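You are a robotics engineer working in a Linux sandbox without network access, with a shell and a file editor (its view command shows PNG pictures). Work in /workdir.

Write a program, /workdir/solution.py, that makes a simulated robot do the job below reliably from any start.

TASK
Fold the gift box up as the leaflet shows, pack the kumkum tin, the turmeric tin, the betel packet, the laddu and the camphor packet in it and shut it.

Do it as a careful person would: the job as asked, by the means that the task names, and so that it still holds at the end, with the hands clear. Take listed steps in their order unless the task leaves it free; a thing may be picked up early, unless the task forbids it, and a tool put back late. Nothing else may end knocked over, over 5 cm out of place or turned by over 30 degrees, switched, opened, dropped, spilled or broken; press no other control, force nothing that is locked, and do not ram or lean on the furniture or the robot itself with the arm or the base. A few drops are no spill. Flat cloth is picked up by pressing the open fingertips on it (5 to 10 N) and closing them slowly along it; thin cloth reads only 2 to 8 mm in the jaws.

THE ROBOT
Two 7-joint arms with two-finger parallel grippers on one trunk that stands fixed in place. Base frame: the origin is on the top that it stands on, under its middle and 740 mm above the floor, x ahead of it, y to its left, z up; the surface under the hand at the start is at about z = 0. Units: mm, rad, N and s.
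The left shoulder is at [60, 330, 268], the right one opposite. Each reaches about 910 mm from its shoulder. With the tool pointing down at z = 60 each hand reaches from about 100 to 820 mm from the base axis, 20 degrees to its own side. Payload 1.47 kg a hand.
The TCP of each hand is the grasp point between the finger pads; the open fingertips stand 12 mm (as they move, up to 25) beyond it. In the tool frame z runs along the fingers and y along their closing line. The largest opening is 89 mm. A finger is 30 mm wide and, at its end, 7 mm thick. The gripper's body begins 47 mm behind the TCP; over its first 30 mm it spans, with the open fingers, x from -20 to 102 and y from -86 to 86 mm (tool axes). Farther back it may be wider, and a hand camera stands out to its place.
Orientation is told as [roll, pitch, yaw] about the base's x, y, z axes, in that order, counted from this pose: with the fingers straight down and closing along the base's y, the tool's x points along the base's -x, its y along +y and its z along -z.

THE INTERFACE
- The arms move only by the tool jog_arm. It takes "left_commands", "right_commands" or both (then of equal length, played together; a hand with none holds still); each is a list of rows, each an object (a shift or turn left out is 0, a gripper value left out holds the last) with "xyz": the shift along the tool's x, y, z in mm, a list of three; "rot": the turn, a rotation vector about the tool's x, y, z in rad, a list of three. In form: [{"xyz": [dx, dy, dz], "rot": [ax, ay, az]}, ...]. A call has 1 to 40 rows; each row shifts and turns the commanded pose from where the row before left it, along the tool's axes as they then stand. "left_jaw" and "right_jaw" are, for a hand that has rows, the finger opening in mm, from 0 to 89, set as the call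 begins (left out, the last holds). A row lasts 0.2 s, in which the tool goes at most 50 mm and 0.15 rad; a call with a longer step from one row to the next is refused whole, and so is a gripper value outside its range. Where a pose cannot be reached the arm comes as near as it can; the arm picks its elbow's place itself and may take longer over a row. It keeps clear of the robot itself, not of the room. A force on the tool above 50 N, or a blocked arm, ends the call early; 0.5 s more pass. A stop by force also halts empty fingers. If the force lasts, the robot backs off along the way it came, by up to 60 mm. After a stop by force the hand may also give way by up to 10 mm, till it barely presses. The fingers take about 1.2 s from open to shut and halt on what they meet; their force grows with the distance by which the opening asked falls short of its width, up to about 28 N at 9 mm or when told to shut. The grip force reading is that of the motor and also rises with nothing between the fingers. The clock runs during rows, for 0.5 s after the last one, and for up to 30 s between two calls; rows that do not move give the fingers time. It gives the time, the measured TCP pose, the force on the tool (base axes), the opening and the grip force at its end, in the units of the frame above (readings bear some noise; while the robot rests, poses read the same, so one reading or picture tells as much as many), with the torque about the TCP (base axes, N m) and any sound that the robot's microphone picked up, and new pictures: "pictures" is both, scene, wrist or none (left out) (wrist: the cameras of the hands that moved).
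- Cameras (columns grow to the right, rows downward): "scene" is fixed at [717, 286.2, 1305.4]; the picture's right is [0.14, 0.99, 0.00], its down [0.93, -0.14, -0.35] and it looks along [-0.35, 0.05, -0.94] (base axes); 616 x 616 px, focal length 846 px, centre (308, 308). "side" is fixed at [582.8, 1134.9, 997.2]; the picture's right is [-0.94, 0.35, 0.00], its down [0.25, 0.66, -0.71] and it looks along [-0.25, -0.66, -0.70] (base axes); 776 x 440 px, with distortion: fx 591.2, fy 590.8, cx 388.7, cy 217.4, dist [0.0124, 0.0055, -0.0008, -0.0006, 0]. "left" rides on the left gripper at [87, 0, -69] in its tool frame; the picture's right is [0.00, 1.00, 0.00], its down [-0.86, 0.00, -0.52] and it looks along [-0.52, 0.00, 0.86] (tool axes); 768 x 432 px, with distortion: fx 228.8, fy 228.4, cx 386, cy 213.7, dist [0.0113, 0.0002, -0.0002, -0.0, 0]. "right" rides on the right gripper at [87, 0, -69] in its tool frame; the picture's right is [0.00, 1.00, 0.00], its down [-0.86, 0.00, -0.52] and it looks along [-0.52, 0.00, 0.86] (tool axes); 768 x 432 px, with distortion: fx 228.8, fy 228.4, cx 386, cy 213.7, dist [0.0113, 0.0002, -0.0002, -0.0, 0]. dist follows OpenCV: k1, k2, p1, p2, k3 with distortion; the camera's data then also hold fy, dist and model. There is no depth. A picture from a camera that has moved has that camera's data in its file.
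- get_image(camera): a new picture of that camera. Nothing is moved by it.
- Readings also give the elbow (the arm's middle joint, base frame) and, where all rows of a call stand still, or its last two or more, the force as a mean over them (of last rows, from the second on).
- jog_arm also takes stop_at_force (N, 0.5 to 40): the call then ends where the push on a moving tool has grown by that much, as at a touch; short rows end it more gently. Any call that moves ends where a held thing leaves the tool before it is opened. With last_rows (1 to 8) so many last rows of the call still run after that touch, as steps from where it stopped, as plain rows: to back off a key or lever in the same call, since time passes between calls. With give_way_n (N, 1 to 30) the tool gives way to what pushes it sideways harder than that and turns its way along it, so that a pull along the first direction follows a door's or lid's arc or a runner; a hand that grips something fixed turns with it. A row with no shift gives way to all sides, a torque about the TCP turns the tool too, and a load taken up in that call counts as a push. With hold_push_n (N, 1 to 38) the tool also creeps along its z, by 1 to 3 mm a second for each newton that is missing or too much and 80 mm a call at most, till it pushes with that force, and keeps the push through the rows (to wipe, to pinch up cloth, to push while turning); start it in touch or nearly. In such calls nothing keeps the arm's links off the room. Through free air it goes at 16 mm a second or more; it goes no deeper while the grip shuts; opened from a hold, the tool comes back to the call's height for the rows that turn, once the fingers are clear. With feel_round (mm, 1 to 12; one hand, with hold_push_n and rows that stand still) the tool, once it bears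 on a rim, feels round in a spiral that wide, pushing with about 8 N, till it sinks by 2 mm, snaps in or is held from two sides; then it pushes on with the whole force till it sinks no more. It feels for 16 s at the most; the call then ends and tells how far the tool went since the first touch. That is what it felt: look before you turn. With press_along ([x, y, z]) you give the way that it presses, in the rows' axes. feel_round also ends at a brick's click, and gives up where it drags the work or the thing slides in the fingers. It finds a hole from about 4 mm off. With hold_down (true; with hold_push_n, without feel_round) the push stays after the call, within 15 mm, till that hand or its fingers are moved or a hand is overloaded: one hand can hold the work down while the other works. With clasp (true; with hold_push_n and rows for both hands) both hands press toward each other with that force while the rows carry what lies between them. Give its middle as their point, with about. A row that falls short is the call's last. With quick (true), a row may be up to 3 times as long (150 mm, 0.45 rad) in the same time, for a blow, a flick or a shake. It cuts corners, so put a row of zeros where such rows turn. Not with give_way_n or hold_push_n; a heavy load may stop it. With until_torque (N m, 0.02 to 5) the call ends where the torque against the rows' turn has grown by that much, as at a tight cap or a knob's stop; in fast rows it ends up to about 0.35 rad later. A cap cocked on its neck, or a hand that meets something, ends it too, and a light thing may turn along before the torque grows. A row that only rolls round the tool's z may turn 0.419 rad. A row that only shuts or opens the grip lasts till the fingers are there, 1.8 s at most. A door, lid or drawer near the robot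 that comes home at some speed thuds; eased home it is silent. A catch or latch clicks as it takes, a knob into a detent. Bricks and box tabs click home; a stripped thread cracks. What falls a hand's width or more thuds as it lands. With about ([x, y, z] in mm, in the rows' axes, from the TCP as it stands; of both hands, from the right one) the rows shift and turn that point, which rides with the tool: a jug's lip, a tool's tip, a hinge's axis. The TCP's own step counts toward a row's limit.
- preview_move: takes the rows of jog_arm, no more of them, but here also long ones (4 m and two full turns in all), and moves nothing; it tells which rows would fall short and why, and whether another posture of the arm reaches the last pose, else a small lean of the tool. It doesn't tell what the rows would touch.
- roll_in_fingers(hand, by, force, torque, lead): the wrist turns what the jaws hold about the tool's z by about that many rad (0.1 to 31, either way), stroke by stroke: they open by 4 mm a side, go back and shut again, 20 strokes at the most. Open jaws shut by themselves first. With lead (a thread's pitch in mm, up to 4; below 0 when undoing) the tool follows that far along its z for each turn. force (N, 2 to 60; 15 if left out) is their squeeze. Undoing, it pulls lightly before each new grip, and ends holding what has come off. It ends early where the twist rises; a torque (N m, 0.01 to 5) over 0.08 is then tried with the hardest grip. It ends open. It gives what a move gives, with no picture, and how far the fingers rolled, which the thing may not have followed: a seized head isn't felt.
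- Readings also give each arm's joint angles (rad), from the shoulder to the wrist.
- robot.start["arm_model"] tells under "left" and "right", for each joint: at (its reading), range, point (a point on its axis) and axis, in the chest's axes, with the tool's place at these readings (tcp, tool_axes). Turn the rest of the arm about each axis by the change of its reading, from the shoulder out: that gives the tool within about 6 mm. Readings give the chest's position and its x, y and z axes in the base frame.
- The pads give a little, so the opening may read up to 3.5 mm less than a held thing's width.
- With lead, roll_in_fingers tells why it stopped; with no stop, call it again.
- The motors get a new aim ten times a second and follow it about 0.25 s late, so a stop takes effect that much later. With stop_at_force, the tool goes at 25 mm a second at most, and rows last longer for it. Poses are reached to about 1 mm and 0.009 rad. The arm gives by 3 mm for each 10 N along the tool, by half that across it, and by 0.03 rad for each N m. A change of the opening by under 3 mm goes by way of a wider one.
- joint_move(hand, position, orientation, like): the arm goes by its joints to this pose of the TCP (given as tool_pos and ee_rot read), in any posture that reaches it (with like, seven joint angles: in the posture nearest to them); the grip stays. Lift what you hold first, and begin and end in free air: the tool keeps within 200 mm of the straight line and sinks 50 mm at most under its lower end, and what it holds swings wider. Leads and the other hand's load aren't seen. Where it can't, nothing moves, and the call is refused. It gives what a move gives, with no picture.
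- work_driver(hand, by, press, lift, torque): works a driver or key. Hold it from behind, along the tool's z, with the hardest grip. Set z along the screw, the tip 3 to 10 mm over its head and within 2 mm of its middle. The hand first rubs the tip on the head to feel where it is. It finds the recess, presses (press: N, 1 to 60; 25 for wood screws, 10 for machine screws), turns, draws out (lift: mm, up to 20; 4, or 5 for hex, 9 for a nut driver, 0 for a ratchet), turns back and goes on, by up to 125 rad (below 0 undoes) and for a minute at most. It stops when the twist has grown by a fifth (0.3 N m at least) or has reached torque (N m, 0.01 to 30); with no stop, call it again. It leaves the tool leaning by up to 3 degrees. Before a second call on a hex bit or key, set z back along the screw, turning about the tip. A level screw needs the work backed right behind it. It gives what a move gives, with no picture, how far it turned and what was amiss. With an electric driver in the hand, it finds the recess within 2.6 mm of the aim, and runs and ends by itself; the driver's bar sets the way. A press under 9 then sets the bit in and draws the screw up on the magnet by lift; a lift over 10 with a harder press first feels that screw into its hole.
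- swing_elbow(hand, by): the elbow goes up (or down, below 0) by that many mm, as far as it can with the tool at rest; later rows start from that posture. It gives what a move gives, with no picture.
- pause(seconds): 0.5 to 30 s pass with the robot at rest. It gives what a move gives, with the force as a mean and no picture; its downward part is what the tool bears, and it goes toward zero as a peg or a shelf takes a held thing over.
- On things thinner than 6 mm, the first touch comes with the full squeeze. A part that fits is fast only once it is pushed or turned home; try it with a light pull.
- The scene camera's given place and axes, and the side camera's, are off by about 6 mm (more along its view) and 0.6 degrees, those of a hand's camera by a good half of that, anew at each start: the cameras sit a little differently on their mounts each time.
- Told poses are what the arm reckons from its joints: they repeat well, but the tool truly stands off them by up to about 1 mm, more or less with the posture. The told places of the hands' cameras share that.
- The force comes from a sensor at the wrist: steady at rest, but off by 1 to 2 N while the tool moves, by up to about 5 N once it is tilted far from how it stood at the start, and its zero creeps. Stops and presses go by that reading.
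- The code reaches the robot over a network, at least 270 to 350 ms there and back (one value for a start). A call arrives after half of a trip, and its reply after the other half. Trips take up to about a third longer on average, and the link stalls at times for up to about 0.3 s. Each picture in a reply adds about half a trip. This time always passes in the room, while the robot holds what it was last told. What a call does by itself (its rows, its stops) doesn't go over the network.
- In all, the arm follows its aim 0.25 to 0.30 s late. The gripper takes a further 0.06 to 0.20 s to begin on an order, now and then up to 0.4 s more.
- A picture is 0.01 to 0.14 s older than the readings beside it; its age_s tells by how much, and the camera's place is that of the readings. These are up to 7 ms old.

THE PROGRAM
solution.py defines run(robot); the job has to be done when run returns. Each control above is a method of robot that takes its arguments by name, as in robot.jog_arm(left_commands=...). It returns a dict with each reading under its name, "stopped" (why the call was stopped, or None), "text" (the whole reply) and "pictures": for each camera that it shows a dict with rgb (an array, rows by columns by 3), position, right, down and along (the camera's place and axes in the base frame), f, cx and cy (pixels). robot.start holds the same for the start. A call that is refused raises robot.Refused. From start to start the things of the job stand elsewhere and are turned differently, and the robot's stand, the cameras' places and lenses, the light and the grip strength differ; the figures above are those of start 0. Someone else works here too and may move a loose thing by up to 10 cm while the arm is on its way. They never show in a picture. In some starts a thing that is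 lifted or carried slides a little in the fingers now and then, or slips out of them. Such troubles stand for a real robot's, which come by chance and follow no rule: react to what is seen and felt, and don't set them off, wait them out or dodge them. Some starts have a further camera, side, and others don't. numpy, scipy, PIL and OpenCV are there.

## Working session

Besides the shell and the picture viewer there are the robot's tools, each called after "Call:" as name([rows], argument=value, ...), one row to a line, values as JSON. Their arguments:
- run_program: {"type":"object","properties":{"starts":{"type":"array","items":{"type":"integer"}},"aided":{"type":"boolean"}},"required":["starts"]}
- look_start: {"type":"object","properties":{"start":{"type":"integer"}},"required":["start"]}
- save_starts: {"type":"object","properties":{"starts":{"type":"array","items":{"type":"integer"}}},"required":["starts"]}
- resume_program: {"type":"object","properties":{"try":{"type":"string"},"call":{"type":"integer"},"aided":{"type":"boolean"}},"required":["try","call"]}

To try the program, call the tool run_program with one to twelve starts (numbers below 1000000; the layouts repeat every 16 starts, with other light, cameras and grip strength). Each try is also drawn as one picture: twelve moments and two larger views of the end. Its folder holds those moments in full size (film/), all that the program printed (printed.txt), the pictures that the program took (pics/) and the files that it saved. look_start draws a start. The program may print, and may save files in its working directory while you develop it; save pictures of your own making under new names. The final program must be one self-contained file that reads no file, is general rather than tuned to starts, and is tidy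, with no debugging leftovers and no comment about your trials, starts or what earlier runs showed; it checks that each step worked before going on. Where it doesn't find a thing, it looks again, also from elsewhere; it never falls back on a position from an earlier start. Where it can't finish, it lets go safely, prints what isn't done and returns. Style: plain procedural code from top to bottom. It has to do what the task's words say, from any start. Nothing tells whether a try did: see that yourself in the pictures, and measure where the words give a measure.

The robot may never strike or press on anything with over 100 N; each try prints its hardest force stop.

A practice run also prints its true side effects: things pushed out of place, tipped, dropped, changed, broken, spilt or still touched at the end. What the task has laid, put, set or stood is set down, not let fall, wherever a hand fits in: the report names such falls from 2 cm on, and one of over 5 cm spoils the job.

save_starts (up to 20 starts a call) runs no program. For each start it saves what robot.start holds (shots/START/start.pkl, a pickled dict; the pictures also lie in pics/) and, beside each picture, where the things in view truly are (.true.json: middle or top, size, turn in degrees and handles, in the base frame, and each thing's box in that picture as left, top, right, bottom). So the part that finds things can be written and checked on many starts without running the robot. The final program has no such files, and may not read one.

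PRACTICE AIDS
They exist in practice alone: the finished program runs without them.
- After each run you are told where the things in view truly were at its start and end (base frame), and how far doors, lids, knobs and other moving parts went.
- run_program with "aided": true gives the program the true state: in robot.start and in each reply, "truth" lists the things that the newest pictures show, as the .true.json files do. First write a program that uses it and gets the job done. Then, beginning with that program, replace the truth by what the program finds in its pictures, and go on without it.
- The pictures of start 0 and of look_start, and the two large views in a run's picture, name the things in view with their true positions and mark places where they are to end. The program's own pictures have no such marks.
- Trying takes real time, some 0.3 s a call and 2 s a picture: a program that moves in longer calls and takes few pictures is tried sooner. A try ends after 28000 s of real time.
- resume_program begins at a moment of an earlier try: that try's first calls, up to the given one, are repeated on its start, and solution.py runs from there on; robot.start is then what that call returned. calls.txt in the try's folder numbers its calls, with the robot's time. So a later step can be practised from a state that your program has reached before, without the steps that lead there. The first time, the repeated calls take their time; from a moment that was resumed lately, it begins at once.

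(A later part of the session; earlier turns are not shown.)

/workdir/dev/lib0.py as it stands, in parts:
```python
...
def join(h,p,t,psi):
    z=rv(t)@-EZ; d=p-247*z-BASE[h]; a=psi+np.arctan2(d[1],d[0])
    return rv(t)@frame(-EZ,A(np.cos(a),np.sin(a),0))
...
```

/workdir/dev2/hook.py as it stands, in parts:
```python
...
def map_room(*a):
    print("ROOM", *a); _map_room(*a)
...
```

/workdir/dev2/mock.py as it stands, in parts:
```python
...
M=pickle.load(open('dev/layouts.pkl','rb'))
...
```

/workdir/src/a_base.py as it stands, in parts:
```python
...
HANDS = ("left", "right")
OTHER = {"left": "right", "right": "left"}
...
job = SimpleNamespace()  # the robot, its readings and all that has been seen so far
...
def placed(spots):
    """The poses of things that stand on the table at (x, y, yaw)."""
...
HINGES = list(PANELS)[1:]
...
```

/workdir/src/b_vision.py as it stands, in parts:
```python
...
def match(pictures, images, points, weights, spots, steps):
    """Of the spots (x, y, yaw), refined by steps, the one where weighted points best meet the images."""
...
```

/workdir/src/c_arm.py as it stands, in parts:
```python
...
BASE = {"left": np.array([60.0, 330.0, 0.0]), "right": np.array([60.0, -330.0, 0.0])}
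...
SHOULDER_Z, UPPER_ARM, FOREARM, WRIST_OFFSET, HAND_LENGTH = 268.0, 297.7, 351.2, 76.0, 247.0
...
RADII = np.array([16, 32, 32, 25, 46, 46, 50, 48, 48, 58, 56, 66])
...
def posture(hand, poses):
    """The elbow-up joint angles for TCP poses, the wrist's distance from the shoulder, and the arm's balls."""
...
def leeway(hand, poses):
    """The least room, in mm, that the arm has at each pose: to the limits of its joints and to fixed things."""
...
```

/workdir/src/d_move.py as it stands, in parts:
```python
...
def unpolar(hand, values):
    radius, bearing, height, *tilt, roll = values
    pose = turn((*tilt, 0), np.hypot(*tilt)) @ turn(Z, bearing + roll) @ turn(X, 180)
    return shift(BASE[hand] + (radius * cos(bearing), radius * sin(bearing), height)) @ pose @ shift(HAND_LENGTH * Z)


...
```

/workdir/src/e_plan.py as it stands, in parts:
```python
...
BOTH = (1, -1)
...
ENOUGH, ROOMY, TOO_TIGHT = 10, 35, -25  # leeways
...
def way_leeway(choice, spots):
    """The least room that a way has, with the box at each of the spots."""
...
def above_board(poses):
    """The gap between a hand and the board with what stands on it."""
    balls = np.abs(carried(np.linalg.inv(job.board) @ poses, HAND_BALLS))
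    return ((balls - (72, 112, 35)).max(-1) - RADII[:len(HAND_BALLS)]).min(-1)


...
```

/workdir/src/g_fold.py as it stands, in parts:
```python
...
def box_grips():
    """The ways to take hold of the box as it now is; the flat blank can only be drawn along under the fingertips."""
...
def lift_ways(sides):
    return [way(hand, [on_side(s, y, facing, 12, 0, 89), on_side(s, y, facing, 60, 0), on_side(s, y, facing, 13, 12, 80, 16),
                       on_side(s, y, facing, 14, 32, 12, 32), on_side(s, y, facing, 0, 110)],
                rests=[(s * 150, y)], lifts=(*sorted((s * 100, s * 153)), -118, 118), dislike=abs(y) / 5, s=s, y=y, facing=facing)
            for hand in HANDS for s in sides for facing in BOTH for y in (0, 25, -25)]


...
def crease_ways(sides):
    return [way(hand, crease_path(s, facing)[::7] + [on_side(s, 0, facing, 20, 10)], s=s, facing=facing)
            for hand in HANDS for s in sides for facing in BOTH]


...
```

```bash
cd /workdir; cat /tmp/m1.txt | tail -1; cat dev2/draw.py; cat > dev2/an3.py <<'E'
import sys
sys.argv=['x']
exec(open('dev2/mock.py').read())
def parts(hand, poses):
    joints, span, balls = posture(hand, poses)
    d=dict(reach=640 - span, fold=span - 145, j7=3 * (172 - np.abs(joints[..., 6])), j5=3 * (160 - np.abs(joints[..., 4])), j6=3 * (joints[..., 5] + 10),
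    own=(np.linalg.norm(balls[..., :6, :2] - BASE[hand][:2], axis=-1) - RADII[:6] - 86).min(-1),
    other=(np.linalg.norm(balls[..., :2] - BASE[OTHER[hand]][:2], axis=-1) - 75-RADII).min(-1),
    sh=(np.linalg.norm(balls - BASE[OTHER[hand]] - SHOULDER_Z * Z, axis=-1) - 122-RADII).min(-1),
    pole=(np.linalg.norm(balls[..., :2], axis=-1) - 62-RADII).min(-1), walls=((job.walls - balls @ job.room_axes).min(-1)-RADII).min(-1), all=leeway(hand,poses), board=above_board(poses)+ENOUGH)
    return ' '.join('%s=%.0f@%d'%(k,v.min(),v.argmin()) for k,v in d.items() if v.min()<20)
def explain(ways,n=6):
    r=np.array([way_leeway(c,job.spot[None])[0] for c in ways])
    for k in np.argsort(-r)[:n]:
        c=ways[k]; print('  %.0f'%r[k],{k:v for k,v in vars(c).items() if k in('hand','s','y','facing','at','sideways')},'|'.join(h[0]+': '+parts(h,placed(job.spot)@p) for h,p in c.keys.items()))
def start(i):
    m=M[i]; map_room(m['leaflet'],m['bearing'],m['board'],m['box'])
    job.spot,job.folds=m['box'].copy(),dict.fromkeys(HINGES,0.); job.aims={h:unpolar(h,(300,0,570,0,0,0)) for h in HANDS}; job.done,job.setbacks,job.way=set(),[],None
if __name__=='__main__':
  for i in (0,8):
    start(i); print(i,job.spot,M[i]); explain(lift_ways(BOTH)); print(' grips'); explain(box_grips(),4)
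    for s in BOTH:
        job.folds=dict.fromkeys(HINGES,0.); job.folds['side',s]=40; print(' side',s); explain(crease_ways([s]),2); explain(box_grips(),2)
E
python3 dev2/an3.py
```

```text
7 t12 move(rfl n3>[159. -47. -93.]) lift:l20 crease:l26 move(rsi n16>[ 294. -122.  177.]) lift:r27 crease:l29 ear:r63 ear:r54 ear:l12 move(rsi n5>[285. -77. 178.]) ear:l27 tipf:l44 FRONT:l12 tipb:r74 move(rsi n17>[337. -80.  65.]) LID:r17 move(rfr n10>[307. -80.   5.]) SHUT:l42
def canvas(S=0.3):
    im=np.full((int(1400*S),int(2000*S),3),255,np.uint8)
    def px(p): p=np.asarray(p,float); return np.int32(np.stack([(1000-p[...,1])*S,(950-p[...,0])*S],-1))
    for b,r in ((BASE['left'],65),(BASE['right'],65),(np.zeros(3),55)): cv2.circle(im,tuple(px(b).tolist()),int(r*S),(80,80,80),-1)
    cv2.polylines(im,[px(job.leaflet_rim)],1,(255,0,0)); cv2.fillPoly(im,[px(job.board_rim)],(200,100,200))
    f=carried(job.leaflet,[(-210,-96,0),(210,-96,0)]); cv2.line(im,*map(tuple,px(f).tolist()),(255,0,0),2)
    for ext,col in ((job.table,(0,160,0)),(job.walls,(0,0,200))):
        A=job.room_axes; c=[A[:,i]*ext[i]+A[:,(i+1)%4]*ext[(i+1)%4] for i in range(4)]
        cv2.polylines(im,[px(np.array(c))],1,col)
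    def box(spot,folds,col,fill=False):
        for p in panel_corners(folds):
            q=px(carried(placed(spot),p))
            cv2.fillPoly(im,[q],col) if fill else cv2.polylines(im,[q],1,col)
    return im,px,box
0 [ 175.  240. -132.] {'box': array([ 175.,  240., -132.]), 'leaflet': array([454., -33., 229.]), 'board': array([493., 389., 123.]), 'start': {'left': [385.5, 511.9, 327.7], 'right': [389.3, 43.4, 285.4]}, 'bearing': np.float64(225.0)}
  -5 {'hand': 'right', 's': -1, 'y': 25, 'facing': -1} r: reach=1@1 other=16@3 sh=-0@3 all=-0@3
  -5 {'hand': 'right', 's': -1, 'y': 25, 'facing': 1} r: reach=1@1 sh=-0@3 all=-0@3
  -25 {'hand': 'right', 's': -1, 'y': 0, 'facing': 1} r: reach=-9@1 sh=-25@3 all=-25@3
  -25 {'hand': 'right', 's': -1, 'y': 0, 'facing': -1} r: reach=-9@1 other=-2@3 sh=-25@3 all=-25@3
  -30 {'hand': 'right', 's': 1, 'y': 25, 'facing': 1} r: sh=2@2 pole=-25@1 all=-25@1
  -30 {'hand': 'right', 's': 1, 'y': 25, 'facing': -1} r: other=4@3 sh=-6@4 pole=-25@1 all=-25@1
 grips
  -26 {'hand': 'right', 'at': 'floor'} r: other=-3@0 sh=-26@0 all=-26@0
  -26 {'hand': 'right', 'at': 'floor'} r: sh=-26@0 all=-26@0
  -26 {'hand': 'right', 'at': 'floor'} r: other=-3@0 sh=-26@0 all=-26@0
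  -36 {'hand': 'right', 'at': 'floor'} r: other=-36@0 sh=-26@0 all=-36@0
 side 1
  -26 {'hand': 'right', 's': 1, 'facing': 1} r: reach=-15@1 sh=1@0 pole=-26@2 all=-26@2
  -36 {'hand': 'right', 's': 1, 'facing': -1} r: reach=-15@1 other=-36@1 sh=1@0 pole=-26@2 all=-36@1
  -19 {'hand': 'right', 'at': 'side', 's': 1, 'facing': -1} r: other=12@0 sh=1@0 pole=-19@0 all=-19@0
  -19 {'hand': 'right', 'at': 'side', 's': 1, 'facing': 1} r: sh=1@0 pole=-19@0 all=-19@0
 side -1
  13 {'hand': 'right', 's': -1, 'facing': 1} r: sh=13@0 pole=20@1 all=13@0
  -34 {'hand': 'right', 's': -1, 'facing': -1} r: other=-34@1 sh=13@0 pole=20@1 all=-34@1
  13 {'hand': 'right', 'at': 'side', 's': -1, 'facing': -1} r: sh=13@0 all=13@0
  13 {'hand': 'right', 'at': 'side', 's': -1, 'facing': 1} r: sh=13@0 all=13@0
8 [ 209.  273. -127.] {'box': array([ 209.,  273., -127.]), 'leaflet': array([536.,  39., 224.]), 'board': array([509., 503., 143.]), 'start': {'left': [458.2, 477.6, 268.8], 'right': [389.8, 43.4, 293.6]}, 'bearing': np.float64(225.0)}
  -4 {'hand': 'right', 's': 1, 'y': 25, 'facing': 1} r: sh=6@2 pole=1@1 all=1@1
  -19 {'hand': 'right', 's': 1, 'y': 0, 'facing': 1} r: sh=-19@2 pole=-14@1 all=-19@2
  -24 {'hand': 'right', 's': 1, 'y': 25, 'facing': -1} r: other=-2@3 sh=-19@4 pole=1@1 all=-19@4
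  -25 {'hand': 'left', 's': -1, 'y': 25, 'facing': 1} l: fold=-20@3 all=-20@3
  -25 {'hand': 'left', 's': -1, 'y': 25, 'facing': -1} l: fold=-20@3 j7=-5@2 all=-20@3
  -37 {'hand': 'right', 's': 1, 'y': 0, 'facing': -1} r: other=-26@3 sh=-37@4 pole=-14@1 all=-37@4
 grips
  -12 {'hand': 'right', 'at': 'floor'} r: other=13@0 sh=-12@0 all=-12@0
  -12 {'hand': 'right', 'at': 'floor'} r: sh=-12@0 all=-12@0
  -12 {'hand': 'right', 'at': 'floor'} r: other=13@0 sh=-12@0 all=-12@0
  -16 {'hand': 'right', 'at': 'floor'} r: other=-16@0 sh=-12@0 all=-16@0
 side 1
  -55 {'hand': 'left', 's': 1, 'facing': 1} l: fold=-55@0 all=-55@0
  -55 {'hand': 'left', 's': 1, 'facing': -1} l: fold=-55@0 own=-31@1 all=-55@0
  -7 {'hand': 'right', 'at': 'side', 's': 1, 'facing': 1} r: sh=-7@0 pole=8@0 all=-7@0
  -8 {'hand': 'right', 'at': 'side', 's': 1, 'facing': -1} r: other=-8@0 sh=-7@0 pole=8@0 all=-8@0
 side -1
  -8 {'hand': 'left', 's': -1, 'facing': 1} l: fold=-8@0 all=-8@0
  -19 {'hand': 'right', 's': -1, 'facing': 1} r: reach=-19@2 all=-19@2
  -0 {'hand': 'right', 'at': 'side', 's': -1, 'facing': -1} r: reach=-0@0 all=-0@0
  -0 {'hand': 'right', 'at': 'side', 's': -1, 'facing': 1} r: reach=-0@0 all=-0@0
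```

Call:
run_program(starts=[9,1], aided=true)

```text
start 9: the program ran to its end; ended at 581 s after 302 calls; force stops 1, the hardest at 52 N; side effects: none; picture: runs/084_start9/film.png
truly, at the start (base frame, mm): gift box middle [259.0, -12.0, 2.0], turned 70.0 degrees; kumkum tin middle [186.0, -224.0, 19.0], turned -106.0 degrees; gift box inside top [257.0, -11.0, 3.0], turned 70.0 degrees; turmeric tin middle [186.0, -307.0, 19.0], turned -102.0 degrees; betel packet middle [342.0, -236.0, 19.0], turned -94.0 degrees; laddu middle [262.0, -272.0, 24.0], turned -98.0 degrees; camphor packet middle [337.0, -323.0, 19.0], turned -90.0 degrees; gift box inner wall middle [397.0, -62.0, 2.0], turned to -0.0 degrees (shut 90.0, open 0.0); gift box wall top middle [370.0, -52.0, 2.0], turned to -0.0 degrees (shut 90.0, open 0.0); gift box front wall middle [343.0, -43.0, 2.0], turned to -0.0 degrees (shut 90.0, open 0.0); gift box right front ear middle [387.0, 77.0, 2.0], turned to -0.0 degrees (shut 90.0, open 0.0); gift box left front ear middle [300.0, -162.0, 2.0], turned to -0.0 degrees (shut 90.0, open 0.0); gift box right side middle [302.0, 108.0, 2.0], turned to 0.0 degrees (shut 90.0, open 0.0); gift box left side middle [215.0, -131.0, 2.0], turned to 0.0 degrees (shut 90.0, open 0.0); purple felt board middle [262.0, -272.0, 5.0], turned -96.0 degrees; gift box back wall middle [174.0, 19.0, 2.0], turned to -0.0 degrees (shut 90.0, open 0.0)
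truly, at the end (base frame, mm): gift box middle [329.0, 131.0, 2.0], turned -55.0 degrees; kumkum tin middle [183.0, -262.0, 19.0], turned -112.0 degrees; gift box inside top [330.0, 132.0, 3.0], turned -55.0 degrees; turmeric tin middle [174.0, -344.0, 19.0], turned -108.0 degrees; betel packet middle [335.0, -289.0, 19.0], turned -99.0 degrees; laddu middle [253.0, -317.0, 24.0], turned -103.0 degrees; camphor packet middle [323.0, -375.0, 19.0], turned -95.0 degrees; gift box inner wall middle [234.0, 66.0, 57.0], turned to 27.9 degrees (shut 90.0, open 0.0); gift box wall top middle [237.0, 68.0, 29.0], turned to 28.0 degrees (shut 90.0, open 0.0); gift box front wall middle [257.0, 82.0, 14.0], turned to 28.6 degrees (shut 90.0, open 0.0); gift box left front ear middle [232.0, 158.0, 31.0], turned to 83.6 degrees (shut 90.0, open 0.0); gift box right front ear middle [315.0, 26.0, 32.0], turned to 70.6 degrees (shut 90.0, open 0.0); gift box left side middle [269.0, 218.0, 27.0], turned to 80.8 degrees (shut 90.0, open 0.0); gift box right side middle [389.0, 43.0, 27.0], turned to 78.8 degrees (shut 90.0, open 0.0); gift box right back ear middle [426.0, 103.0, 32.0], turned to 83.0 degrees (shut 90.0, open 0.0); gift box left back ear middle [340.0, 234.0, 31.0], turned to 75.3 degrees (shut 90.0, open 0.0)
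truly, parts that move: gift box inner wall turns from 90 (shut) to 0 (open) degrees: -0 at the start, -0 to 59 on the way, 27.9 at the end; gift box wall top turns from 90 (shut) to 0 (open) degrees: -0 at the start, -0 to 59.2 on the way, 28 at the end; gift box front wall turns from 90 (shut) to 0 (open) degrees: -0 at the start, -0 to 92.2 on the way, 28.6 at the end; gift box right front ear turns from 90 (shut) to 0 (open) degrees: -0 at the start, -19.7 to 149.3 on the way, 70.6 at the end; gift box left front ear turns from 90 (shut) to 0 (open) degrees: -0 at the start, -18.8 to 147.7 on the way, 83.6 at the end; gift box right side turns from 90 (shut) to 0 (open) degrees: 0 at the start, 0 to 143.2 on the way, 78.8 at the end; gift box left side turns from 90 (shut) to 0 (open) degrees: 0 at the start, 0 to 144.7 on the way, 80.8 at the end; gift box back wall turns from 90 (shut) to 0 (open) degrees: -0 at the start, -2 to 0.9 on the way, -1.8 at the end
 w 53.6 g 0.0 
  277 538s r let_go/rise tip [ 60.6 -56.2 149.3] F [ 0.3 -0.5 -0.7] w 53.6 g 0.1 
LOOK 280 ['s', 'l', 'r'] [333.5  87.6 334.6] err [ 1.9 -2.8 -0.4] share 0.82 hits 218 cpu 1.4 fr=56/47 to=-0/29 in=45/36 s+=81/74 e++=83/83 e+-=86/74 s-=80/81 e-+=88/75 e--=83/84
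STATE 280 538s fold_front
PLAN lift 0 room 28 cpu 2.7 ('right', 'front', 0, -1, 5, array([333.5,  87.6, 334.6]), array([288.5, 102.6, 304.6]))
  281 546s l travel/swing tip [-125.2  208.9  311.8] F [-0.4 -0.4 -0.2] w 69.2 g 0.0 
  282 547s r travel/rise tip [ 54.8 -86.  159.7] F [ 0.3 -0.1 -0.8] w 54.0 g 0.0 
  283 552s r travel/swing tip [ -0.5 -60.7 159.6] F [ 0.3 -0.2 -0.4] w 53.6 g 0.1 
LOOK 285 ['s', 'r'] [332.7  89.5 334.5] err [ 0.4 -1.4 -0.5] share 0.83 hits 214 cpu 0.4 fr=52/47 to=0/29 in=50/36 s+=78/74 e++=84/83 e+-=85/74 s-=82/81 e-+=88/75 e--=83/84
  286 554s r move_box/pinch_front tip [ -0.1 -60.8  74.9] F [-0.1 -0.6  0.4] w 40.1 g 0.7 
  287 556s r move_box/pinch_front tip [  0.  -60.4  21.4] F [ 0.4  0.1 -0.3] w 39.5 g 0.0 
  288 558s r pinch_front/pinch tip [  0.5 -59.2  24.3] F [-0.  -2.5  7.5] w 8.4 g 27.8 
  289 560s r prepare/move_box tip [-74.3 -57.   24.3] F [1.8 0.3 6.1] w 8.4 g 27.8 
  290 563s r move_box/let_go tip [ -0.3 -57.8  24.6] F [ 0.1  0.1 -0.7] w 36.5 g 0.0 
  291 565s r let_go/rise tip [  0.7 -58.8 150.7] F [ 0.4  0.1 -0.6] w 36.5 g 0.0 
LOOK 293 ['s', 'r'] [327.1 130.7 304.1] err [-0.8 -1.8 -0.9] share 0.93 hits 219 cpu 0.6 fr=38/30 to=0/29 in=49/28 s+=82/79 e++=86/83 e+-=85/71 s-=84/81 e-+=88/75 e--=83/84
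PLAN lift 0 room 29 cpu 2.1 ('right', 'front', 0, -1, 3, array([327.1, 130.7, 304.1]), array([297.1, 130.7, 304.1]))
  294 570s r travel/swing tip [  0.5 -60.1 146.2] F [ 0.7  0.3 -0.4] w 36.5 g 0.1 
LOOK 296 ['s', 'r'] [328.2 131.1 304.3] err [-0.6 -0.5 -0.7] share 0.86 hits 217 cpu 0.3 fr=37/30 to=0/29 in=51/28 s+=83/79 e++=87/83 e+-=85/71 s-=84/81 e-+=87/75 e--=84/84
  297 573s r move_box/pinch_front tip [  0.1 -60.5  75.1] F [ 0.  -0.1 -0.5] w 40.5 g 0.1 
  298 574s r move_box/pinch_front tip [  0.6 -60.4  21.2] F [ 0.1  0.2 -0.3] w 40.5 g 0.0 
  299 576s r pinch_front/pinch tip [  0.5 -60.3  20.5] F [ 0.2  0.1 -0.5] w 0.0 g 20.6 
  300 578s r pinch_front/pinch tip [  0.6 -60.3  20.5] F [ 0.1  0.2 -0.4] w 0.0 g 20.5 
Not done: the right hand missed the front wall.
  301 579s r free_hands/let_go tip [  0.6 -60.3  20.5] F [ 0.2  0.3 -0.5] w 0.0 g 20.6 
  302 581s r let_go/rise tip [  0.5 -61.1 144.9] F [ 0.6 -0.  -0.4] w 0.0 g 20.7 
END 302 581s

start 1: the program ran to its end; ended at 699 s after 437 calls; force stops 0; side effects: none; picture: runs/084_start1/film.png
truly, at the start (base frame, mm): gift box middle [267.0, 213.0, 2.0], turned 53.0 degrees; kumkum tin middle [552.0, 585.0, 19.0], turned 152.0 degrees; gift box inside top [265.0, 214.0, 3.0], turned 53.0 degrees; turmeric tin middle [471.0, 602.0, 19.0], turned 156.0 degrees; betel packet middle [507.0, 435.0, 19.0], turned 164.0 degrees; laddu middle [490.0, 521.0, 24.0], turned 160.0 degrees; camphor packet middle [423.0, 458.0, 19.0], turned 168.0 degrees; gift box leaflet middle [458.0, -7.0, 133.0], turned -129.0 degrees; gift box inner wall middle [384.0, 125.0, 2.0], turned to -0.0 degrees (shut 90.0, open 0.0); gift box wall top middle [362.0, 142.0, 2.0], turned to -0.0 degrees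 (shut 90.0, open 0.0); gift box front wall middle [339.0, 160.0, 2.0], turned to -0.0 degrees (shut 90.0, open 0.0); gift box left front ear middle [263.0, 58.0, 2.0], turned to -0.0 degrees (shut 90.0, open 0.0); gift box right back ear middle [272.0, 369.0, 2.0], turned to 0.0 degrees (shut 90.0, open 0.0); gift box right side middle [343.0, 315.0, 2.0], turned to 0.0 degrees (shut 90.0, open 0.0); purple felt board middle [490.0, 521.0, 5.0], turned 162.0 degrees; gift box right front ear middle [415.0, 261.0, 2.0], turned to -0.0 degrees (shut 90.0, open 0.0)
truly, at the end (base frame, mm): gift box middle [368.0, 229.0, 2.0], turned 126.0 degrees; kumkum tin middle [552.0, 585.0, 19.0], turned 152.0 degrees; gift box inside top [367.0, 228.0, 4.0], turned 126.0 degrees; turmeric tin middle [471.0, 602.0, 19.0], turned 156.0 degrees; betel packet middle [507.0, 435.0, 19.0], turned 164.0 degrees; laddu middle [490.0, 521.0, 24.0], turned 160.0 degrees; camphor packet middle [423.0, 458.0, 19.0], turned 168.0 degrees; gift box right back ear middle [228.0, 274.0, 24.0], turned to -16.3 degrees (shut 90.0, open 0.0); gift box right lid wing middle [157.0, 221.0, 2.0], turned to 0.8 degrees (shut 90.0, open 0.0); gift box right side middle [304.0, 319.0, 26.0], turned to 69.5 degrees (shut 90.0, open 0.0); gift box back wall middle [295.0, 177.0, 2.0], turned to -0.7 degrees (shut 90.0, open 0.0); gift box lid middle [227.0, 128.0, 2.0], turned to -0.1 degrees (shut 90.0, open 0.0); gift box right front ear middle [372.0, 335.0, 36.0], turned to 83.2 degrees (shut 90.0, open 0.0); gift box left back ear middle [362.0, 131.0, 31.0], turned to 85.6 degrees (shut 90.0, open 0.0); gift box lid flap middle [162.0, 82.0, 2.0], turned to 0.0 degrees (shut 90.0, open 0.0);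 gift box left side middle [429.0, 145.0, 28.0], turned to 83.5 degrees (shut 90.0, open 0.0)
truly, parts that move: gift box inner wall turns from 90 (shut) to 0 (open) degrees: -0 at the start, -0 to -0 on the way, 0 at the end; gift box wall top turns from 90 (shut) to 0 (open) degrees: -0 at the start, -0 to -0 on the way, 0 at the end; gift box front wall turns from 90 (shut) to 0 (open) degrees: -0 at the start, -1.3 to 1.1 on the way, 0.5 at the end; gift box left front ear turns from 90 (shut) to 0 (open) degrees: -0 at the start, -18.5 to 147.6 on the way, 82.4 at the end; gift box right back ear turns from 90 (shut) to 0 (open) degrees: 0 at the start, -35.8 to 0.1 on the way, -16.3 at the end; gift box right side turns from 90 (shut) to 0 (open) degrees: 0 at the start, 0 to 145 on the way, 69.5 at the end; gift box right front ear turns from 90 (shut) to 0 (open) degrees: -0 at the start, -19.7 to 149 on the way, 83.2 at the end; gift box back wall turns from 90 (shut) to 0 (open) degrees: -0 at the start, -1.1 to 1 on the way, -0.7 at the end
.1 -0.4] w 2.8 g 24.8 
  411 660s r do_steps/fold_ear tip [-86.5  26.1  27.8] F [ 1.2 -0.   2.5] w 3.1 g 25.1 
  412 662s r do_steps/fold_ear tip [-67.2  61.1  26.5] F [ 0.2 -0.  -0.2] w 2.8 g 25.0 
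  413 664s r fold_ear/let_go tip [-65.7  61.1  26.2] F [ 0.1  0.  -0.3] w 30.1 g 0.1 
  414 665s r let_go/rise tip [-65.5  61.5 112.6] F [ 0.6 -0.1 -0.3] w 30.1 g 0.1 
LOOK 416 ['s', 'r'] [349.5 223.7 122.4] err [-2.2  0.8 -0.6] share 0.93 hits 180 cpu 0.4 s+=87/84 e++=1/-36 e+-=83 s-=88/84 e-+=83/86 e--=85/82
STATE 416 665s fold_ear
PLAN lift 0 room 19 cpu 2.7 ('right', 'side', 1, -1, 2, array([349.5, 223.7, 122.4]), array([364.5, 223.7, 129.9]))
  417 671s l travel/swing tip [ 317.  -134.1  305.5] F [0.3 0.4 0. ] w 30.1 g 0.0 
  418 674s r travel/swing tip [101.1   0.2 112. ] F [ 0.3  0.1 -0.3] w 30.1 g 0.0 
LOOK 420 ['s', 'r'] [347.2 222.1 122.3] err [-2.3  3.6 -0.7] share 0.78 hits 157 cpu 0.3 s+=86/84 e++=1/-36 e+-=83/83 s-=87/84 e-+=86/86 e--=85/82
  421 677s r move_box/pinch_side tip [105.6  -0.2  75. ] F [ 0.5 -0.1 -0.3] w 41.9 g 0.2 
  422 678s r move_box/pinch_side tip [105.5  -0.3  17.5] F [ 0.4  0.1 -0.1] w 41.9 g 0.0 
  423 680s r pinch_side/pinch tip [102.1   0.4  17.8] F [ 1.3  0.1 -0.3] w 3.1 g 24.8 
  424 682s r prepare/move_box tip [92.7 -2.4 18.2] F [ 0.6  0.1 -0.2] w 2.8 g 25.6 
  425 684s r move_box/let_go tip [101.5  -0.2  18.2] F [ 0.5  0.1 -0.4] w 36.0 g 0.1 
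  426 685s r let_go/rise tip [101.7   0.5 113.1] F [ 0.4 -0.  -0.3] w 36.0 g 0.0 
LOOK 428 ['s', 'r'] [364.8 223.3 129.8] err [-0.6  3.4 -0.2] share 0.79 hits 185 cpu 0.3 s+=88/84 e++=1/-36 e+-=83/83 s-=86 e-+=88/86 e--=85/82
  429 688s r travel/swing tip [101.8  96.6 113.6] F [ 0.4 -0.2 -0.1] w 36.0 g 0.0 
LOOK 431 ['s', 'r'] [366.3 223.6 129.7] err [-1.4  2.  -0.3] share 0.87 hits 192 cpu 0.3 s+=87/84 e++=1/-36 e+-=83/83 s-=88/84 e-+=90/86 e--=85
WAY 431 room 20 {'hand': 'right', 'dislike': 0, 's': 1, 't': 1, 'facing': -1}
  432 691s r do_steps/fold_ear tip [106.5  96.8  74.8] F [ 0.7  0.1 -0.5] w 40.0 g 0.1 
  433 692s r do_steps/fold_ear tip [115.4  94.7  40.7] F [ 5.2  1.8 16.7] w 42.8 g 5.1 
  434 694s r fold_ear/pinch tip [101.4  97.3  26.3] F [ 0.5 -0.   0. ] w 26.4 g 20.4 
  435 696s r fold_ear/pinch tip [101.6  97.2  26.4] F [ 0.4 -0.2 -0.2] w 26.4 g 20.6 
Not done: the right hand missed an ear.
  436 697s r free_hands/let_go tip [101.2  97.1  29.2] F [0.1 0.1 0.1] w 51.5 g 0.2 
  437 699s r let_go/rise tip [101.6  97.1 114. ] F [ 0.5 -0.  -0.1] w 51.1 g 0.1 
END 437 699s
```

```bash
cd /workdir; cat > dev2/log.py <<'E'
import sys,re,glob
f=glob.glob('/workdir/runs/%s*/printed.txt'%sys.argv[1])[0]
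lo,hi=(int(sys.argv[2]),int(sys.argv[3])) if len(sys.argv)>3 else (0,0)
n=0
for l in open(f):
    l=l.rstrip(); m=re.match(r'\s+(\d+) ',l) or re.match(r'(?:LOOK|STATE|WAY) (\d+)',l)
    if m: n=int(m.group(1))
    l=re.sub(r'\s+',' ',l).replace('[ ','[').replace(' ]',']').replace("'",'')
    call=l.startswith(' ')
    if hi:
        if lo<=n<=hi and not (call and re.search('/swing|/rise',l) and not re.search('stopped|reach',l)): print(re.sub(r'(\d)\.\d?(?=[ \]])',r'\1',l)[:210] if call else l[:230])
    elif not call:
        if l.startswith(('WAY','Try','Not','END','Trace','PLAN')) or 'REFUSED' in l or 'Error' in l: print(re.sub(r'array|\.\d*|[()]','',l)[:130])
    elif re.search('passed its limit|out of reach|heard|held thing',l) and 'prise_side' not in l: print(l[:220])
E
python3 dev2/log.py 084_start9; echo; python3 dev2/log.py 084_start1
```

```text
WAY 17 room 88 {hand: left, dislike: 0, s: 1, y: 0, facing: -1}
WAY 60 room 52 {hand: left, dislike: 0, s: 1, facing: -1}
Trying again, as the left hand missed a side
WAY 73 room 42 {hand: left, dislike: 0, s: 1, facing: 1}
PLAN lift 0 room 39 cpu 3 right, side, 1, -1, 11, [238, -52, 68], [313, 37, 61]
WAY 106 room 35 {hand: right, dislike: 0, s: -1, y: 0, facing: -1}
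WAY 137 room 33 {hand: right, dislike: 0, s: -1, facing: -1}
WAY 150 room 33 {hand: right, dislike: 0, s: -1, t: -1, facing: -1}
WAY 162 room 53 {hand: right, dislike: 0, s: 1, t: -1, facing: 1}
WAY 175 room 56 {hand: right, dislike: 0, s: 1, t: 1, facing: -1}
WAY 187 room 42 {hand: right, dislike: 0, s: -1, t: 1, facing: 1}
PLAN lift 0 room 43 cpu 1 right, side, 1, -1, 13, [326, 64, 62], [311, 64, -27]
WAY 210 room 35 {hand: right, dislike: 0, s: 1}
WAY 222 room 28 {hand: right, dislike: 0, s: 1}
Trying again, as the right hand stopped short: stopped in row 9 right hand: the force on the tool passed its limit at 52 N the rea
WAY 248 room 14 {hand: right, dislike: 12, s: 1}
 268 508s r fold_front/squeeze_front tip [62.1 -57.5 26.6] F [0.7 -0.5 -0.9] w 43.5 g 0.1 stopped in row 14 (right hand): the held thing left the tool
Trying again, as the inner wall does not lie against the front wall
PLAN lift 0 room 28 cpu 2 right, front, 0, -1, 5, [333, 87, 334], [288, 102, 304]
PLAN lift 0 room 29 cpu 2 right, front, 0, -1, 3, [327, 130, 304], [297, 130, 304]
Not done: the right hand missed the front wall
END 302 581s

WAY 10 room 41 {hand: left, dislike: 0, s: 1, y: 0, facing: -1}
WAY 41 room 41 {hand: left, dislike: 0, s: 1, facing: -1}
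Trying again, as the left hand missed a side
WAY 62 room 38 {hand: right, dislike: 0, s: 1, facing: 1}
Trying again, as the right hand missed a side
WAY 75 room 17 {hand: right, dislike: 0, s: 1, facing: -1}
PLAN lift 0 room 40 cpu 1 right, side, 1, -1, 4, [210, 140, 50], [225, 185, 58]
WAY 100 room 31 {hand: right, dislike: 5, s: -1, y: -25, facing: -1}
 144 236s r lift_side/gather_side tip [-128.6 -25.4 5.] F [-0.1 0.3 -0.3] w 0.0 g 20.7 stopped in row 4 (right hand): the held thing left the tool;
 163 263s r lift_side/gather_side tip [-126.3 -25.1 7.3] F [0.1 0.3 -0.4] w 0.0 g 22.9 stopped in row 4 (right hand): the held thing left the tool;
 182 291s r lift_side/gather_side tip [-126.7 -25. 5.2] F [0.3 0.4 0.] w 0.0 g 22.7 stopped in row 4 (right hand): the held thing left the tool;
 201 319s r lift_side/gather_side tip [-126.8 -25.3 3.6] F [0.1 0.3 -0.2] w 0.0 g 19.8 stopped in row 4 (right hand): the held thing left the tool;
 220 346s r lift_side/gather_side tip [-127.9 -25.1 6.] F [0. 0.3 -0.2] w 0.0 g 23.0 stopped in row 4 (right hand): the held thing left the tool;
Trying again, as a side would not come off the table
WAY 231 room 33 {hand: right, dislike: 0, s: -1, y: 0, facing: -1}
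 277 425s r lift_side/gather_side tip [-127.9 -0.5 3.4] F [0.1 0.1 0.1] w 0.0 g 18.4 stopped in row 4 (right hand): the held thing left the tool;
 296 453s r lift_side/gather_side tip [-126.7 -0.1 7.6] F [-0. -0.1 -0.1] w 0.0 g 21.2 stopped in row 4 (right hand): the held thing left the tool;
 316 482s r lift_side/gather_side tip [-126.4 -0.2 9.4] F [0.2 0.1 0.2] w 0.0 g 22.2 stopped in row 5 (right hand): the held thing left the tool;
PLAN lift 0 room 34 cpu 1 right, side, -1, -1, 5, [315, 287, 50], [285, 287, 80]
WAY 357 room 29 {hand: left, dislike: 0, s: -1, facing: -1}
WAY 370 room 56 {hand: right, dislike: 0, s: -1, t: -1, facing: -1}
WAY 383 room 15 {hand: left, dislike: 0, s: 1, t: -1, facing: 1}
PLAN lift 0 room 44 cpu 2 right, side, -1, -1, 12, [264, 303, 81], [339, 228, 126]
WAY 407 room 42 {hand: right, dislike: 0, s: -1, t: 1, facing: 1}
PLAN lift 0 room 19 cpu 2 right, side, 1, -1, 2, [349, 223, 122], [364, 223, 129]
WAY 431 room 20 {hand: right, dislike: 0, s: 1, t: 1, facing: -1}
Not done: the right hand missed an ear
END 437 699s
```

```bash
cd /workdir; python3 dev2/log.py 084_start9 18 68; echo; python3 dev2/log.py 084_start9 222 280
```

```text
 18 40s l lift_side/prise_side tip [117 -0 121] F [-0 -0 -0] w 88 g 0.0
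 19 42s l prise_side/press_down tip [112 0 6] F [0 -0 0] w 88 g 0.1
 20 44s l press_down/touch_down tip [112 -0 1] F [0 0 0] w 88 g 0 stopped in row 6 (left hand): the force on the tool changed
 21 45s l prise_side/press_down tip [112 -0 1] F [1 6 17] w 89 g 0.4
 22 48s l lift_side/prise_side tip [112 -2 1] F [10 2 20] w 76 g 15.8
 23 50s l lift_side/prise_side tip [105 -1 10] F [1 0 1] w 72 g 0 stopped in row 6 (left hand): the held thing left the tool;
 24 51s l lift_side/prise_side tip [104 -2 11] F [-2 -0 5] w 74 g 2.4
 25 53s l lift_side/prise_side tip [112 0 29] F [0 0 -0] w 88 g 0.0
LOOK 27 [s, l] [257.4 -11. 69.6] err [-0.5 1.5 -0.4] share 0.80 hits 125 cpu 0.3
 28 56s l lift_side/prise_side tip [110 0 29] F [0 0 -0] w 88 g 0.0
 29 57s l prise_side/press_down tip [112 -0 5] F [-0 0 0] w 88 g 0.1
 30 59s l press_down/touch_down tip [112 -0 1] F [-0 0 0] w 88 g 0 stopped in row 6 (left hand): the force on the tool changed
 31 61s l prise_side/press_down tip [112 -0 1] F [2 6 15] w 89 g 0.5
 32 63s l lift_side/prise_side tip [112 -2 1] F [8 3 20] w 76 g 14.1
 33 65s l lift_side/prise_side tip [104 -1 11] F [0 1 2] w 70 g 0 stopped in row 6 (left hand): the held thing left the tool;
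 34 67s l lift_side/prise_side tip [104 -1 11] F [-2 -0 5] w 74 g 2.1
 35 68s l lift_side/prise_side tip [112 -0 29] F [0 -0 0] w 88 g 0.1
LOOK 37 [s, l] [254.5 -14.1 69.1] err [-0.6 1.4 0.1] share 0.79 hits 122 cpu 0.3
 38 71s l lift_side/prise_side tip [116 -0 29] F [0 -0 0] w 88 g 0.1
 39 72s l prise_side/press_down tip [112 -0 5] F [-0 0 0] w 88 g 0.1
 40 74s l press_down/touch_down tip [112 -0 1] F [-0 0 0] w 88 g 0 stopped in row 6 (left hand): the force on the tool changed
 41 76s l prise_side/press_down tip [113 -0 1] F [1 7 17] w 89 g 0.2
 42 78s l lift_side/prise_side tip [112 -2 1] F [10 4 23] w 77 g 18.7
 43 81s l lift_side/prise_side tip [105 -1 11] F [2 -0 8] w 74 g 6.9
 44 82s l lift_side/prise_side tip [112 0 30] F [0 0 -0] w 88 g 0.1
LOOK 46 [s, l] [252.6 -18.6 69.2] err [1.2 0.9 -0.8] share 0.75 hits 116 cpu 0.3 s+=0/9
 47 85s l lift_side/gather_side tip [125 0 20] F [0 -0 -0] w 63 g 0.1
 48 87s l lift_side/gather_side tip [124 -0 1] F [-2 2 8] w 64 g 2.8
 49 89s l lift_side/gather_side tip [127 -1 3] F [9 3 17] w 41 g 23.3
 50 90s l lift_side/gather_side tip [127 -0 17] F [4 1 7] w 15 g 27.7
 51 93s l do_steps/lift_side tip [111 -0 36] F [0 2 10] w 13 g 28.3
 52 96s l do_steps/lift_side tip [106 -0 44] F [-0 0 0] w 69 g 0.1
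 53 98s l do_steps/lift_side tip [124 1 110] F [0 0 0] w 69 g 0.2
LOOK 55 [s, l] [247.8 -31.7 69.5] err [0.2 0.3 -0.5] share 0.94 hits 171 cpu 1.2 s+=35/33
STATE 55 98s crease_side
LOOK 60 [s, l] [248.2 -31.6 69.6] err [0.5 -0. -0.4] share 0.95 hits 180 cpu 0.4 s+=37/33
WAY 60 room 52 {hand: left, dislike: 0, s: 1, facing: -1}
 61 108s l crease_side/pinch_side tip [124 0 80] F [0 -0 -0] w 70 g 0.1
 62 110s l crease_side/pinch_side tip [124 0 9] F [-0 0 -0] w 70 g 0.1
 63 113s l pinch_side/pinch tip [98 -2 24] F [-1 1 12] w 14 g 28.5
 64 114s l pinch_side/pinch tip [98 -2 24] F [-1 1 12] w 14 g 28.4
Trying again, as the left hand missed a side.
 65 117s l free_hands/let_go tip [98 -2 25] F [-0 -0 0] w 38 g 0.0

LOOK 222 [s, r] [312.3 63.3 -27.7] err [0.2 0.4 -0.7] share 0.96 hits 239 cpu 0.3 fr=26/24 s+=88/84 e++=83/83 e+-=83/84 s-=87/84 e-+=90 e--=86/82
WAY 222 room 28 {hand: right, dislike: 0, s: 1}
 226 426s l fold_front/press_down tip [-35 34 8] F [0 -0 0] w 44 g 0.0
 227 428s l press_down/touch_down tip [-34 35 3] F [-0 0 0] w 44 g 0 stopped in row 7 (left hand): the force on the tool changed
 228 430s l fold_front/press_down tip [-34 34 2] F [-3 2 15] w 45 g 3.9
 229 432s l fold_front/press_down tip [-33 35 1] F [-6 3 29] w 46 g 8.6
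LOOK 231 [s, r] [312.5 63.5 -27.7] err [0.2 0.7 -0.7] share 0.95 hits 191 cpu 0.3 fr=26/24 s+=88/84 e++=83/83 e+-=83/84 s-=87/84 e-+=90/85 e--=86/82
 232 434s r fold_front/roll_front tip [60 -192 75] F [0 0 -0] w 0 g 1.5
 233 436s r fold_front/roll_front tip [59 -177 24] F [5 -18 7] w 0 g 22.1
 234 442s r fold_front/roll_front tip [59 -27 63] F [-1 -5 6] w 0 g 22.9
 235 444s r fold_front/roll_front tip [59 -28 52] F [0 -0 2] w 0 g 22 stopped in row 9 (right hand): the force on the tool passed
Trying again, as the right hand stopped short: stopped in row 9 (right hand): the force on the tool passed its limit at 52 N (the readings are from after the stop); the commanded pose is now the measured one.
 236 446s l free_hands/let_go tip [-32 35 5] F [-0 0 0] w 68 g 0.1
 238 449s r free_hands/let_go tip [59 -28 53] F [0 -0 2] w 0 g 22.7
LOOK 242 [s, l, r] [318.9 74.1 -25.3] err [-0.1 0.1 -0.3] share 0.73 hits 207 cpu 1.1 fr=88/51 to=0/29 in=17/31 s+=88/83 e++=83/83 e+-=83/85 s-=86/83 e-+=88/85 e--=86/84
STATE 242 450s fold_front
LOOK 248 [s, r] [313.4 60.9 334.9] err [0.5 -14.2 -0.1] share 0.62 hits 252 cpu 2.6 fr=70/51 to=0/29 in=17/31 s+=88/83 e++=83/83 e+-=85/85 s-=86/83 e-+=88/85 e--=84/84
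WAY 248 room 14 {hand: right, dislike: 12, s: 1}
 252 470s l fold_front/press_down tip [-35 35 8] F [-0 -0 0] w 44 g 0.0
 253 472s l press_down/touch_down tip [-34 34 3] F [-0 -0 0] w 44 g 0 stopped in row 7 (left hand): the force on the tool changed
 254 475s l fold_front/press_down tip [-34 34 2] F [-4 2 15] w 44 g 4.9
 255 476s l fold_front/press_down tip [-33 34 2] F [-7 2 28] w 46 g 8.4
LOOK 257 [s, r] [315. 63.3 334.9] err [0.9 -11.4 -0.1] share 0.71 hits 284 cpu 2.3 fr=64/51 to=0/29 in=25/31 s+=88/83 e++=83/83 e+-=85/85 s-=86/83 e-+=88/85 e--=83/84
 258 481s r fold_front/roll_front tip [60 -192 74] F [-0 0 -0] w 0 g 22.6
 259 483s r fold_front/roll_front tip [60 -166 33] F [0 -0 -0] w 0 g 22.6
 260 488s r fold_front/roll_front tip [61 -26 61] F [0 -0 -0] w 0 g 22.3
 261 491s r fold_front/roll_front tip [61 -45 20] F [0 0 -0] w 0 g 23.2
 262 494s r fold_front/roll_front tip [60 -30 124] F [0 -0 -0] w 0 g 22.4
 263 496s r fold_front/squeeze_front tip [60 -68 133] F [-0 0 -0] w 80 g 0.0
 264 497s r fold_front/squeeze_front tip [61 -67 29] F [0 -0 0] w 80 g 0.0
 265 500s r fold_front/squeeze_front tip [60 -25 40] F [0 -2 0] w 80 g 1.7
 266 502s r fold_front/squeeze_front tip [61 -33 63] F [1 -2 -0] w 80 g 0.9
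 267 504s r fold_front/squeeze_front tip [60 -50 52] F [2 -1 -5] w 56 g 27.8
 268 508s r fold_front/squeeze_front tip [62 -57 26] F [0 -0 -0] w 43 g 0 stopped in row 14 (right hand): the held thing left the tool
 269 510s r fold_front/squeeze_front tip [60 -60 24] F [0 -0 0] w 44 g 0.6
 270 512s r fold_front/squeeze_front tip [60 -56 26] F [0 -6 13] w 29 g 10.1
 271 514s r fold_front/squeeze_front tip [61 -55 22] F [-2 -19 37] w 33 g 27.4
 272 521s r fold_front/squeeze_front tip [61 -55 21] F [-1 -9 32] w 33 g 26.4
 273 528s r fold_front/squeeze_front tip [61 -54 21] F [-0 -9 33] w 32 g 25.4
Trying again, as the inner wall does not lie against the front wall.
 274 531s l free_hands/let_go tip [-32 32 8] F [0 1 1] w 69 g 0.3
 276 536s r free_hands/let_go tip [62 -53 25] F [0 -0 0] w 53 g 0.0
LOOK 280 [s, l, r] [333.5 87.6 334.6] err [1.9 -2.8 -0.4] share 0.82 hits 218 cpu 1.4 fr=56/47 to=-0/29 in=45/36 s+=81/74 e++=83/83 e+-=86/74 s-=80/81 e-+=88/75 e--=83/84
STATE 280 538s fold_front
PLAN lift 0 room 28 cpu 2.7 (right, front, 0, -1, 5, array([333.5, 87.6, 334.6]), array([288.5, 102.6, 304.6]))
```

```bash
cd /workdir; python3 dev2/log.py 084_start1 34 70; echo ...;  python3 dev2/log.py 084_start1 100 150 | grep -v press_down; echo ...; python3 dev2/log.py 084_start1 358 415 | grep LOOK
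```

```text
 34 61s l do_steps/lift_side tip [109 -1 42] F [0 -0 -0] w 70 g 0.2
 35 63s l do_steps/lift_side tip [120 1 111] F [-0 0 0] w 70 g 0.2
LOOK 37 [s, l] [250.3 184.9 52.7] err [-0.7 -0.9 -0.3] share 0.94 hits 160 cpu 1.1 s+=33/30
STATE 37 63s crease_side
LOOK 41 [s, l] [250.8 184.4 52.8] err [-0.8 -1.6 -0.2] share 0.91 hits 163 cpu 0.3 s+=34/30
WAY 41 room 41 {hand: left, dislike: 0, s: 1, facing: -1}
 42 70s l crease_side/pinch_side tip [125 -0 83] F [0 -0 0] w 78 g 0.0
 43 72s l crease_side/pinch_side tip [125 0 9] F [0 0 0] w 72 g 0.0
 44 75s l pinch_side/pinch tip [100 -1 21] F [-2 0 9] w 16 g 24.7
 45 76s l pinch_side/pinch tip [100 -1 21] F [-2 0 9] w 16 g 25.0
Trying again, as the left hand missed a side.
 46 79s l free_hands/let_go tip [100 -1 25] F [0 0 -0] w 41 g 0.1
LOOK 50 [s, l, r] [227.9 156.5 51.7] err [-1. 0.6 -0.3] share 0.92 hits 199 cpu 1.5 s+=34/32
STATE 50 80s crease_side
LOOK 60 [r, r, r, s] [228. 156. 51.3] err [-1.4 0.1 -0.7] share 0.91 hits 275 cpu 0.4 s+=35/32
LOOK 62 [s, r] [228. 155.8 51.5] err [-1.6 0.1 -0.5] share 0.84 hits 140 cpu 0.3 s+=34/32
WAY 62 room 38 {hand: right, dislike: 0, s: 1, facing: 1}
 63 104s r crease_side/pinch_side tip [124 -0 80] F [0 0 -0] w 71 g 0.1
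 64 106s r crease_side/pinch_side tip [124 0 9] F [0 0 -0] w 71 g 0.0
 65 109s r pinch_side/pinch tip [102 0 24] F [-2 -1 10] w 13 g 27.8
 66 110s r pinch_side/pinch tip [102 0 24] F [-2 -1 10] w 13 g 28.5
Trying again, as the right hand missed a side.
 67 113s r free_hands/let_go tip [103 2 30] F [0 0 -0] w 38 g 0.1
...
LOOK 100 [s, r] [226.5 184.4 57.7] err [0.3 -1.6 -0.3] share 0.87 hits 145 cpu 0.3 s+=88/84 e++=1/-7 e+-=0/-7 s-=4/1
WAY 100 room 31 {hand: right, dislike: 5.0, s: -1, y: -25, facing: -1}
 101 170s r lift_side/prise_side tip [-113 -24 124] F [0 0 -0] w 88 g 0.0
 105 177s r lift_side/prise_side tip [-111 -24 1] F [-10 -1 21] w 76 g 16.8
 106 179s r lift_side/prise_side tip [-103 -23 10] F [-0 0 1] w 72 g 0 stopped in row 6 (right hand): the held thing left the tool;
 107 181s r lift_side/prise_side tip [-105 -25 11] F [2 1 4] w 73 g 1.7
 108 182s r lift_side/prise_side tip [-113 -25 29] F [0 0 -0] w 88 g 0.0
LOOK 110 [s, r] [229.2 187.3 57.4] err [0.9 -0.9 -0.6] share 0.70 hits 96 cpu 1.6 s+=88/84 s-=4/0
 111 186s r lift_side/prise_side tip [-117 -25 29] F [0 0 -0] w 88 g 0.1
 115 193s r lift_side/prise_side tip [-112 -24 1] F [-10 -2 21] w 76 g 14.0
 116 195s r lift_side/prise_side tip [-103 -24 14] F [-0 -0 -0] w 82 g 1 stopped in row 6 (right hand): the held thing left the tool;
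 117 196s r lift_side/prise_side tip [-104 -25 10] F [2 0 4] w 73 g 1.9
 118 198s r lift_side/prise_side tip [-113 -25 29] F [0 0 -0] w 88 g 0.1
LOOK 120 [s, r] [230.6 188.6 57.] err [-0. -0.7 -1.] share 0.69 hits 99 cpu 1.8 s+=88/84 s-=4/0
 121 202s r lift_side/prise_side tip [-114 -25 29] F [0 0 -0] w 88 g 0.2
 125 209s r lift_side/prise_side tip [-110 -24 1] F [-6 -1 18] w 75 g 9.4
 126 211s r lift_side/prise_side tip [-104 -24 11] F [-1 0 1] w 72 g 0 stopped in row 6 (right hand): the held thing left the tool;
 127 212s r lift_side/prise_side tip [-104 -24 11] F [2 0 4] w 73 g 2.2
 128 214s r lift_side/prise_side tip [-112 -24 29] F [0 0 -0] w 88 g 0.2
LOOK 130 [s, r] [236.3 192.9 56.8] err [0.9 -3.4 -0.2] share 0.73 hits 101 cpu 0.3 s+=88/84 s-=3/0
 131 216s r lift_side/prise_side tip [-119 -22 28] F [0 0 -0] w 88 g 0.1
 135 224s r lift_side/prise_side tip [-111 -24 1] F [-9 -0 20] w 76 g 13.9
 136 225s r lift_side/prise_side tip [-102 -24 12] F [1 -0 2] w 76 g 3 stopped in row 5 (right hand): the held thing left the tool;
 137 227s r lift_side/prise_side tip [-105 -25 10] F [2 0 4] w 74 g 1.5
 138 229s r lift_side/prise_side tip [-114 -24 28] F [0 0 -0] w 88 g 0.0
LOOK 140 [s, r] [238.8 193.2 56.2] err [0. -3.4 -0.8] share 0.73 hits 105 cpu 0.3 s+=88/83 s-=3/1
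 141 231s r lift_side/gather_side tip [-127 -24 18] F [-0 0 -0] w 62 g 0.1
 142 233s r lift_side/gather_side tip [-124 -24 1] F [1 -0 6] w 63 g 2.4
 143 234s r lift_side/gather_side tip [-124 -24 2] F [-3 -0 19] w 4 g 5.9
 144 236s r lift_side/gather_side tip [-128 -25 5] F [-0 0 -0] w 0 g 20 stopped in row 4 (right hand): the held thing left the tool;
 145 237s r lift_side/gather_side tip [-125 -25 16] F [-0 0 -0] w 0 g 20.7
 146 240s r lift_side/let_go tip [-126 -25 28] F [0 0 -0] w 88 g 0.1
LOOK 149 [s, r] [238. 192.8 56.] err [0.1 -2.3 -1.] share 0.91 hits 139 cpu 0.3 s+=88/83 s-=3/0
 150 244s r lift_side/prise_side tip [-125 -26 124] F [0 0 -0] w 88 g 0.0
...
LOOK 366 [s, l] [289.2 301.8 80.8] err [-1.3 0.7 -0.2] share 0.82 hits 134 cpu 0.6 s+=85/82 s-=87/83 e-+=1/-6 e--=1/-6
LOOK 370 [s, r] [289.5 302.5 80.7] err [-0.6 0.5 -0.3] share 0.71 hits 155 cpu 2.1 s+=84/82 e++=1/-7 e+-=-0/-7 s-=87/83 e-+=1/-6 e--=1/-6
LOOK 379 [s, r] [276.1 294.6 88.1] err [-1.4 -0.2 0.1] share 0.83 hits 107 cpu 0.3 s+=85/82 e+-=-0/-7 s-=87/84 e-+=1/-6 e--=83/82
LOOK 383 [s, l] [275.7 295.4 88.3] err [-0.6 0.3 0.3] share 0.85 hits 91 cpu 0.2 s+=85/82 e++=1/-7 e+-=-0/-7 s-=86/84 e--=85/82
LOOK 392 [s, l] [264.9 303.6 81.3] err [-0.4 0.1 0.3] share 0.82 hits 150 cpu 0.4 s+=85/85 e++=1/-7 e+-=83/83 s-=86/83 e--=85/82
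LOOK 396 [s, r] [264.6 303.4 81.] err [-0.6 0.3 -0.] share 0.88 hits 149 cpu 0.3 s+=87/85 e++=1/-7 e+-=83/83 s-=87/83 e-+=1/-6 e--=85/82
LOOK 404 [s, r] [339.6 228.4 126.3] err [-1. 1.2 0.3] share 0.83 hits 149 cpu 0.4 s+=86 e+-=84/83 s-=88/84 e-+=1/-6 e--=85/82
LOOK 407 [s, r] [340.1 227.8 125.9] err [-1.8 1.2 -0.1] share 0.76 hits 202 cpu 0.4 s+=87 e++=1/-36 e+-=83 s-=87/84 e-+=2/-6 e--=85/82
```

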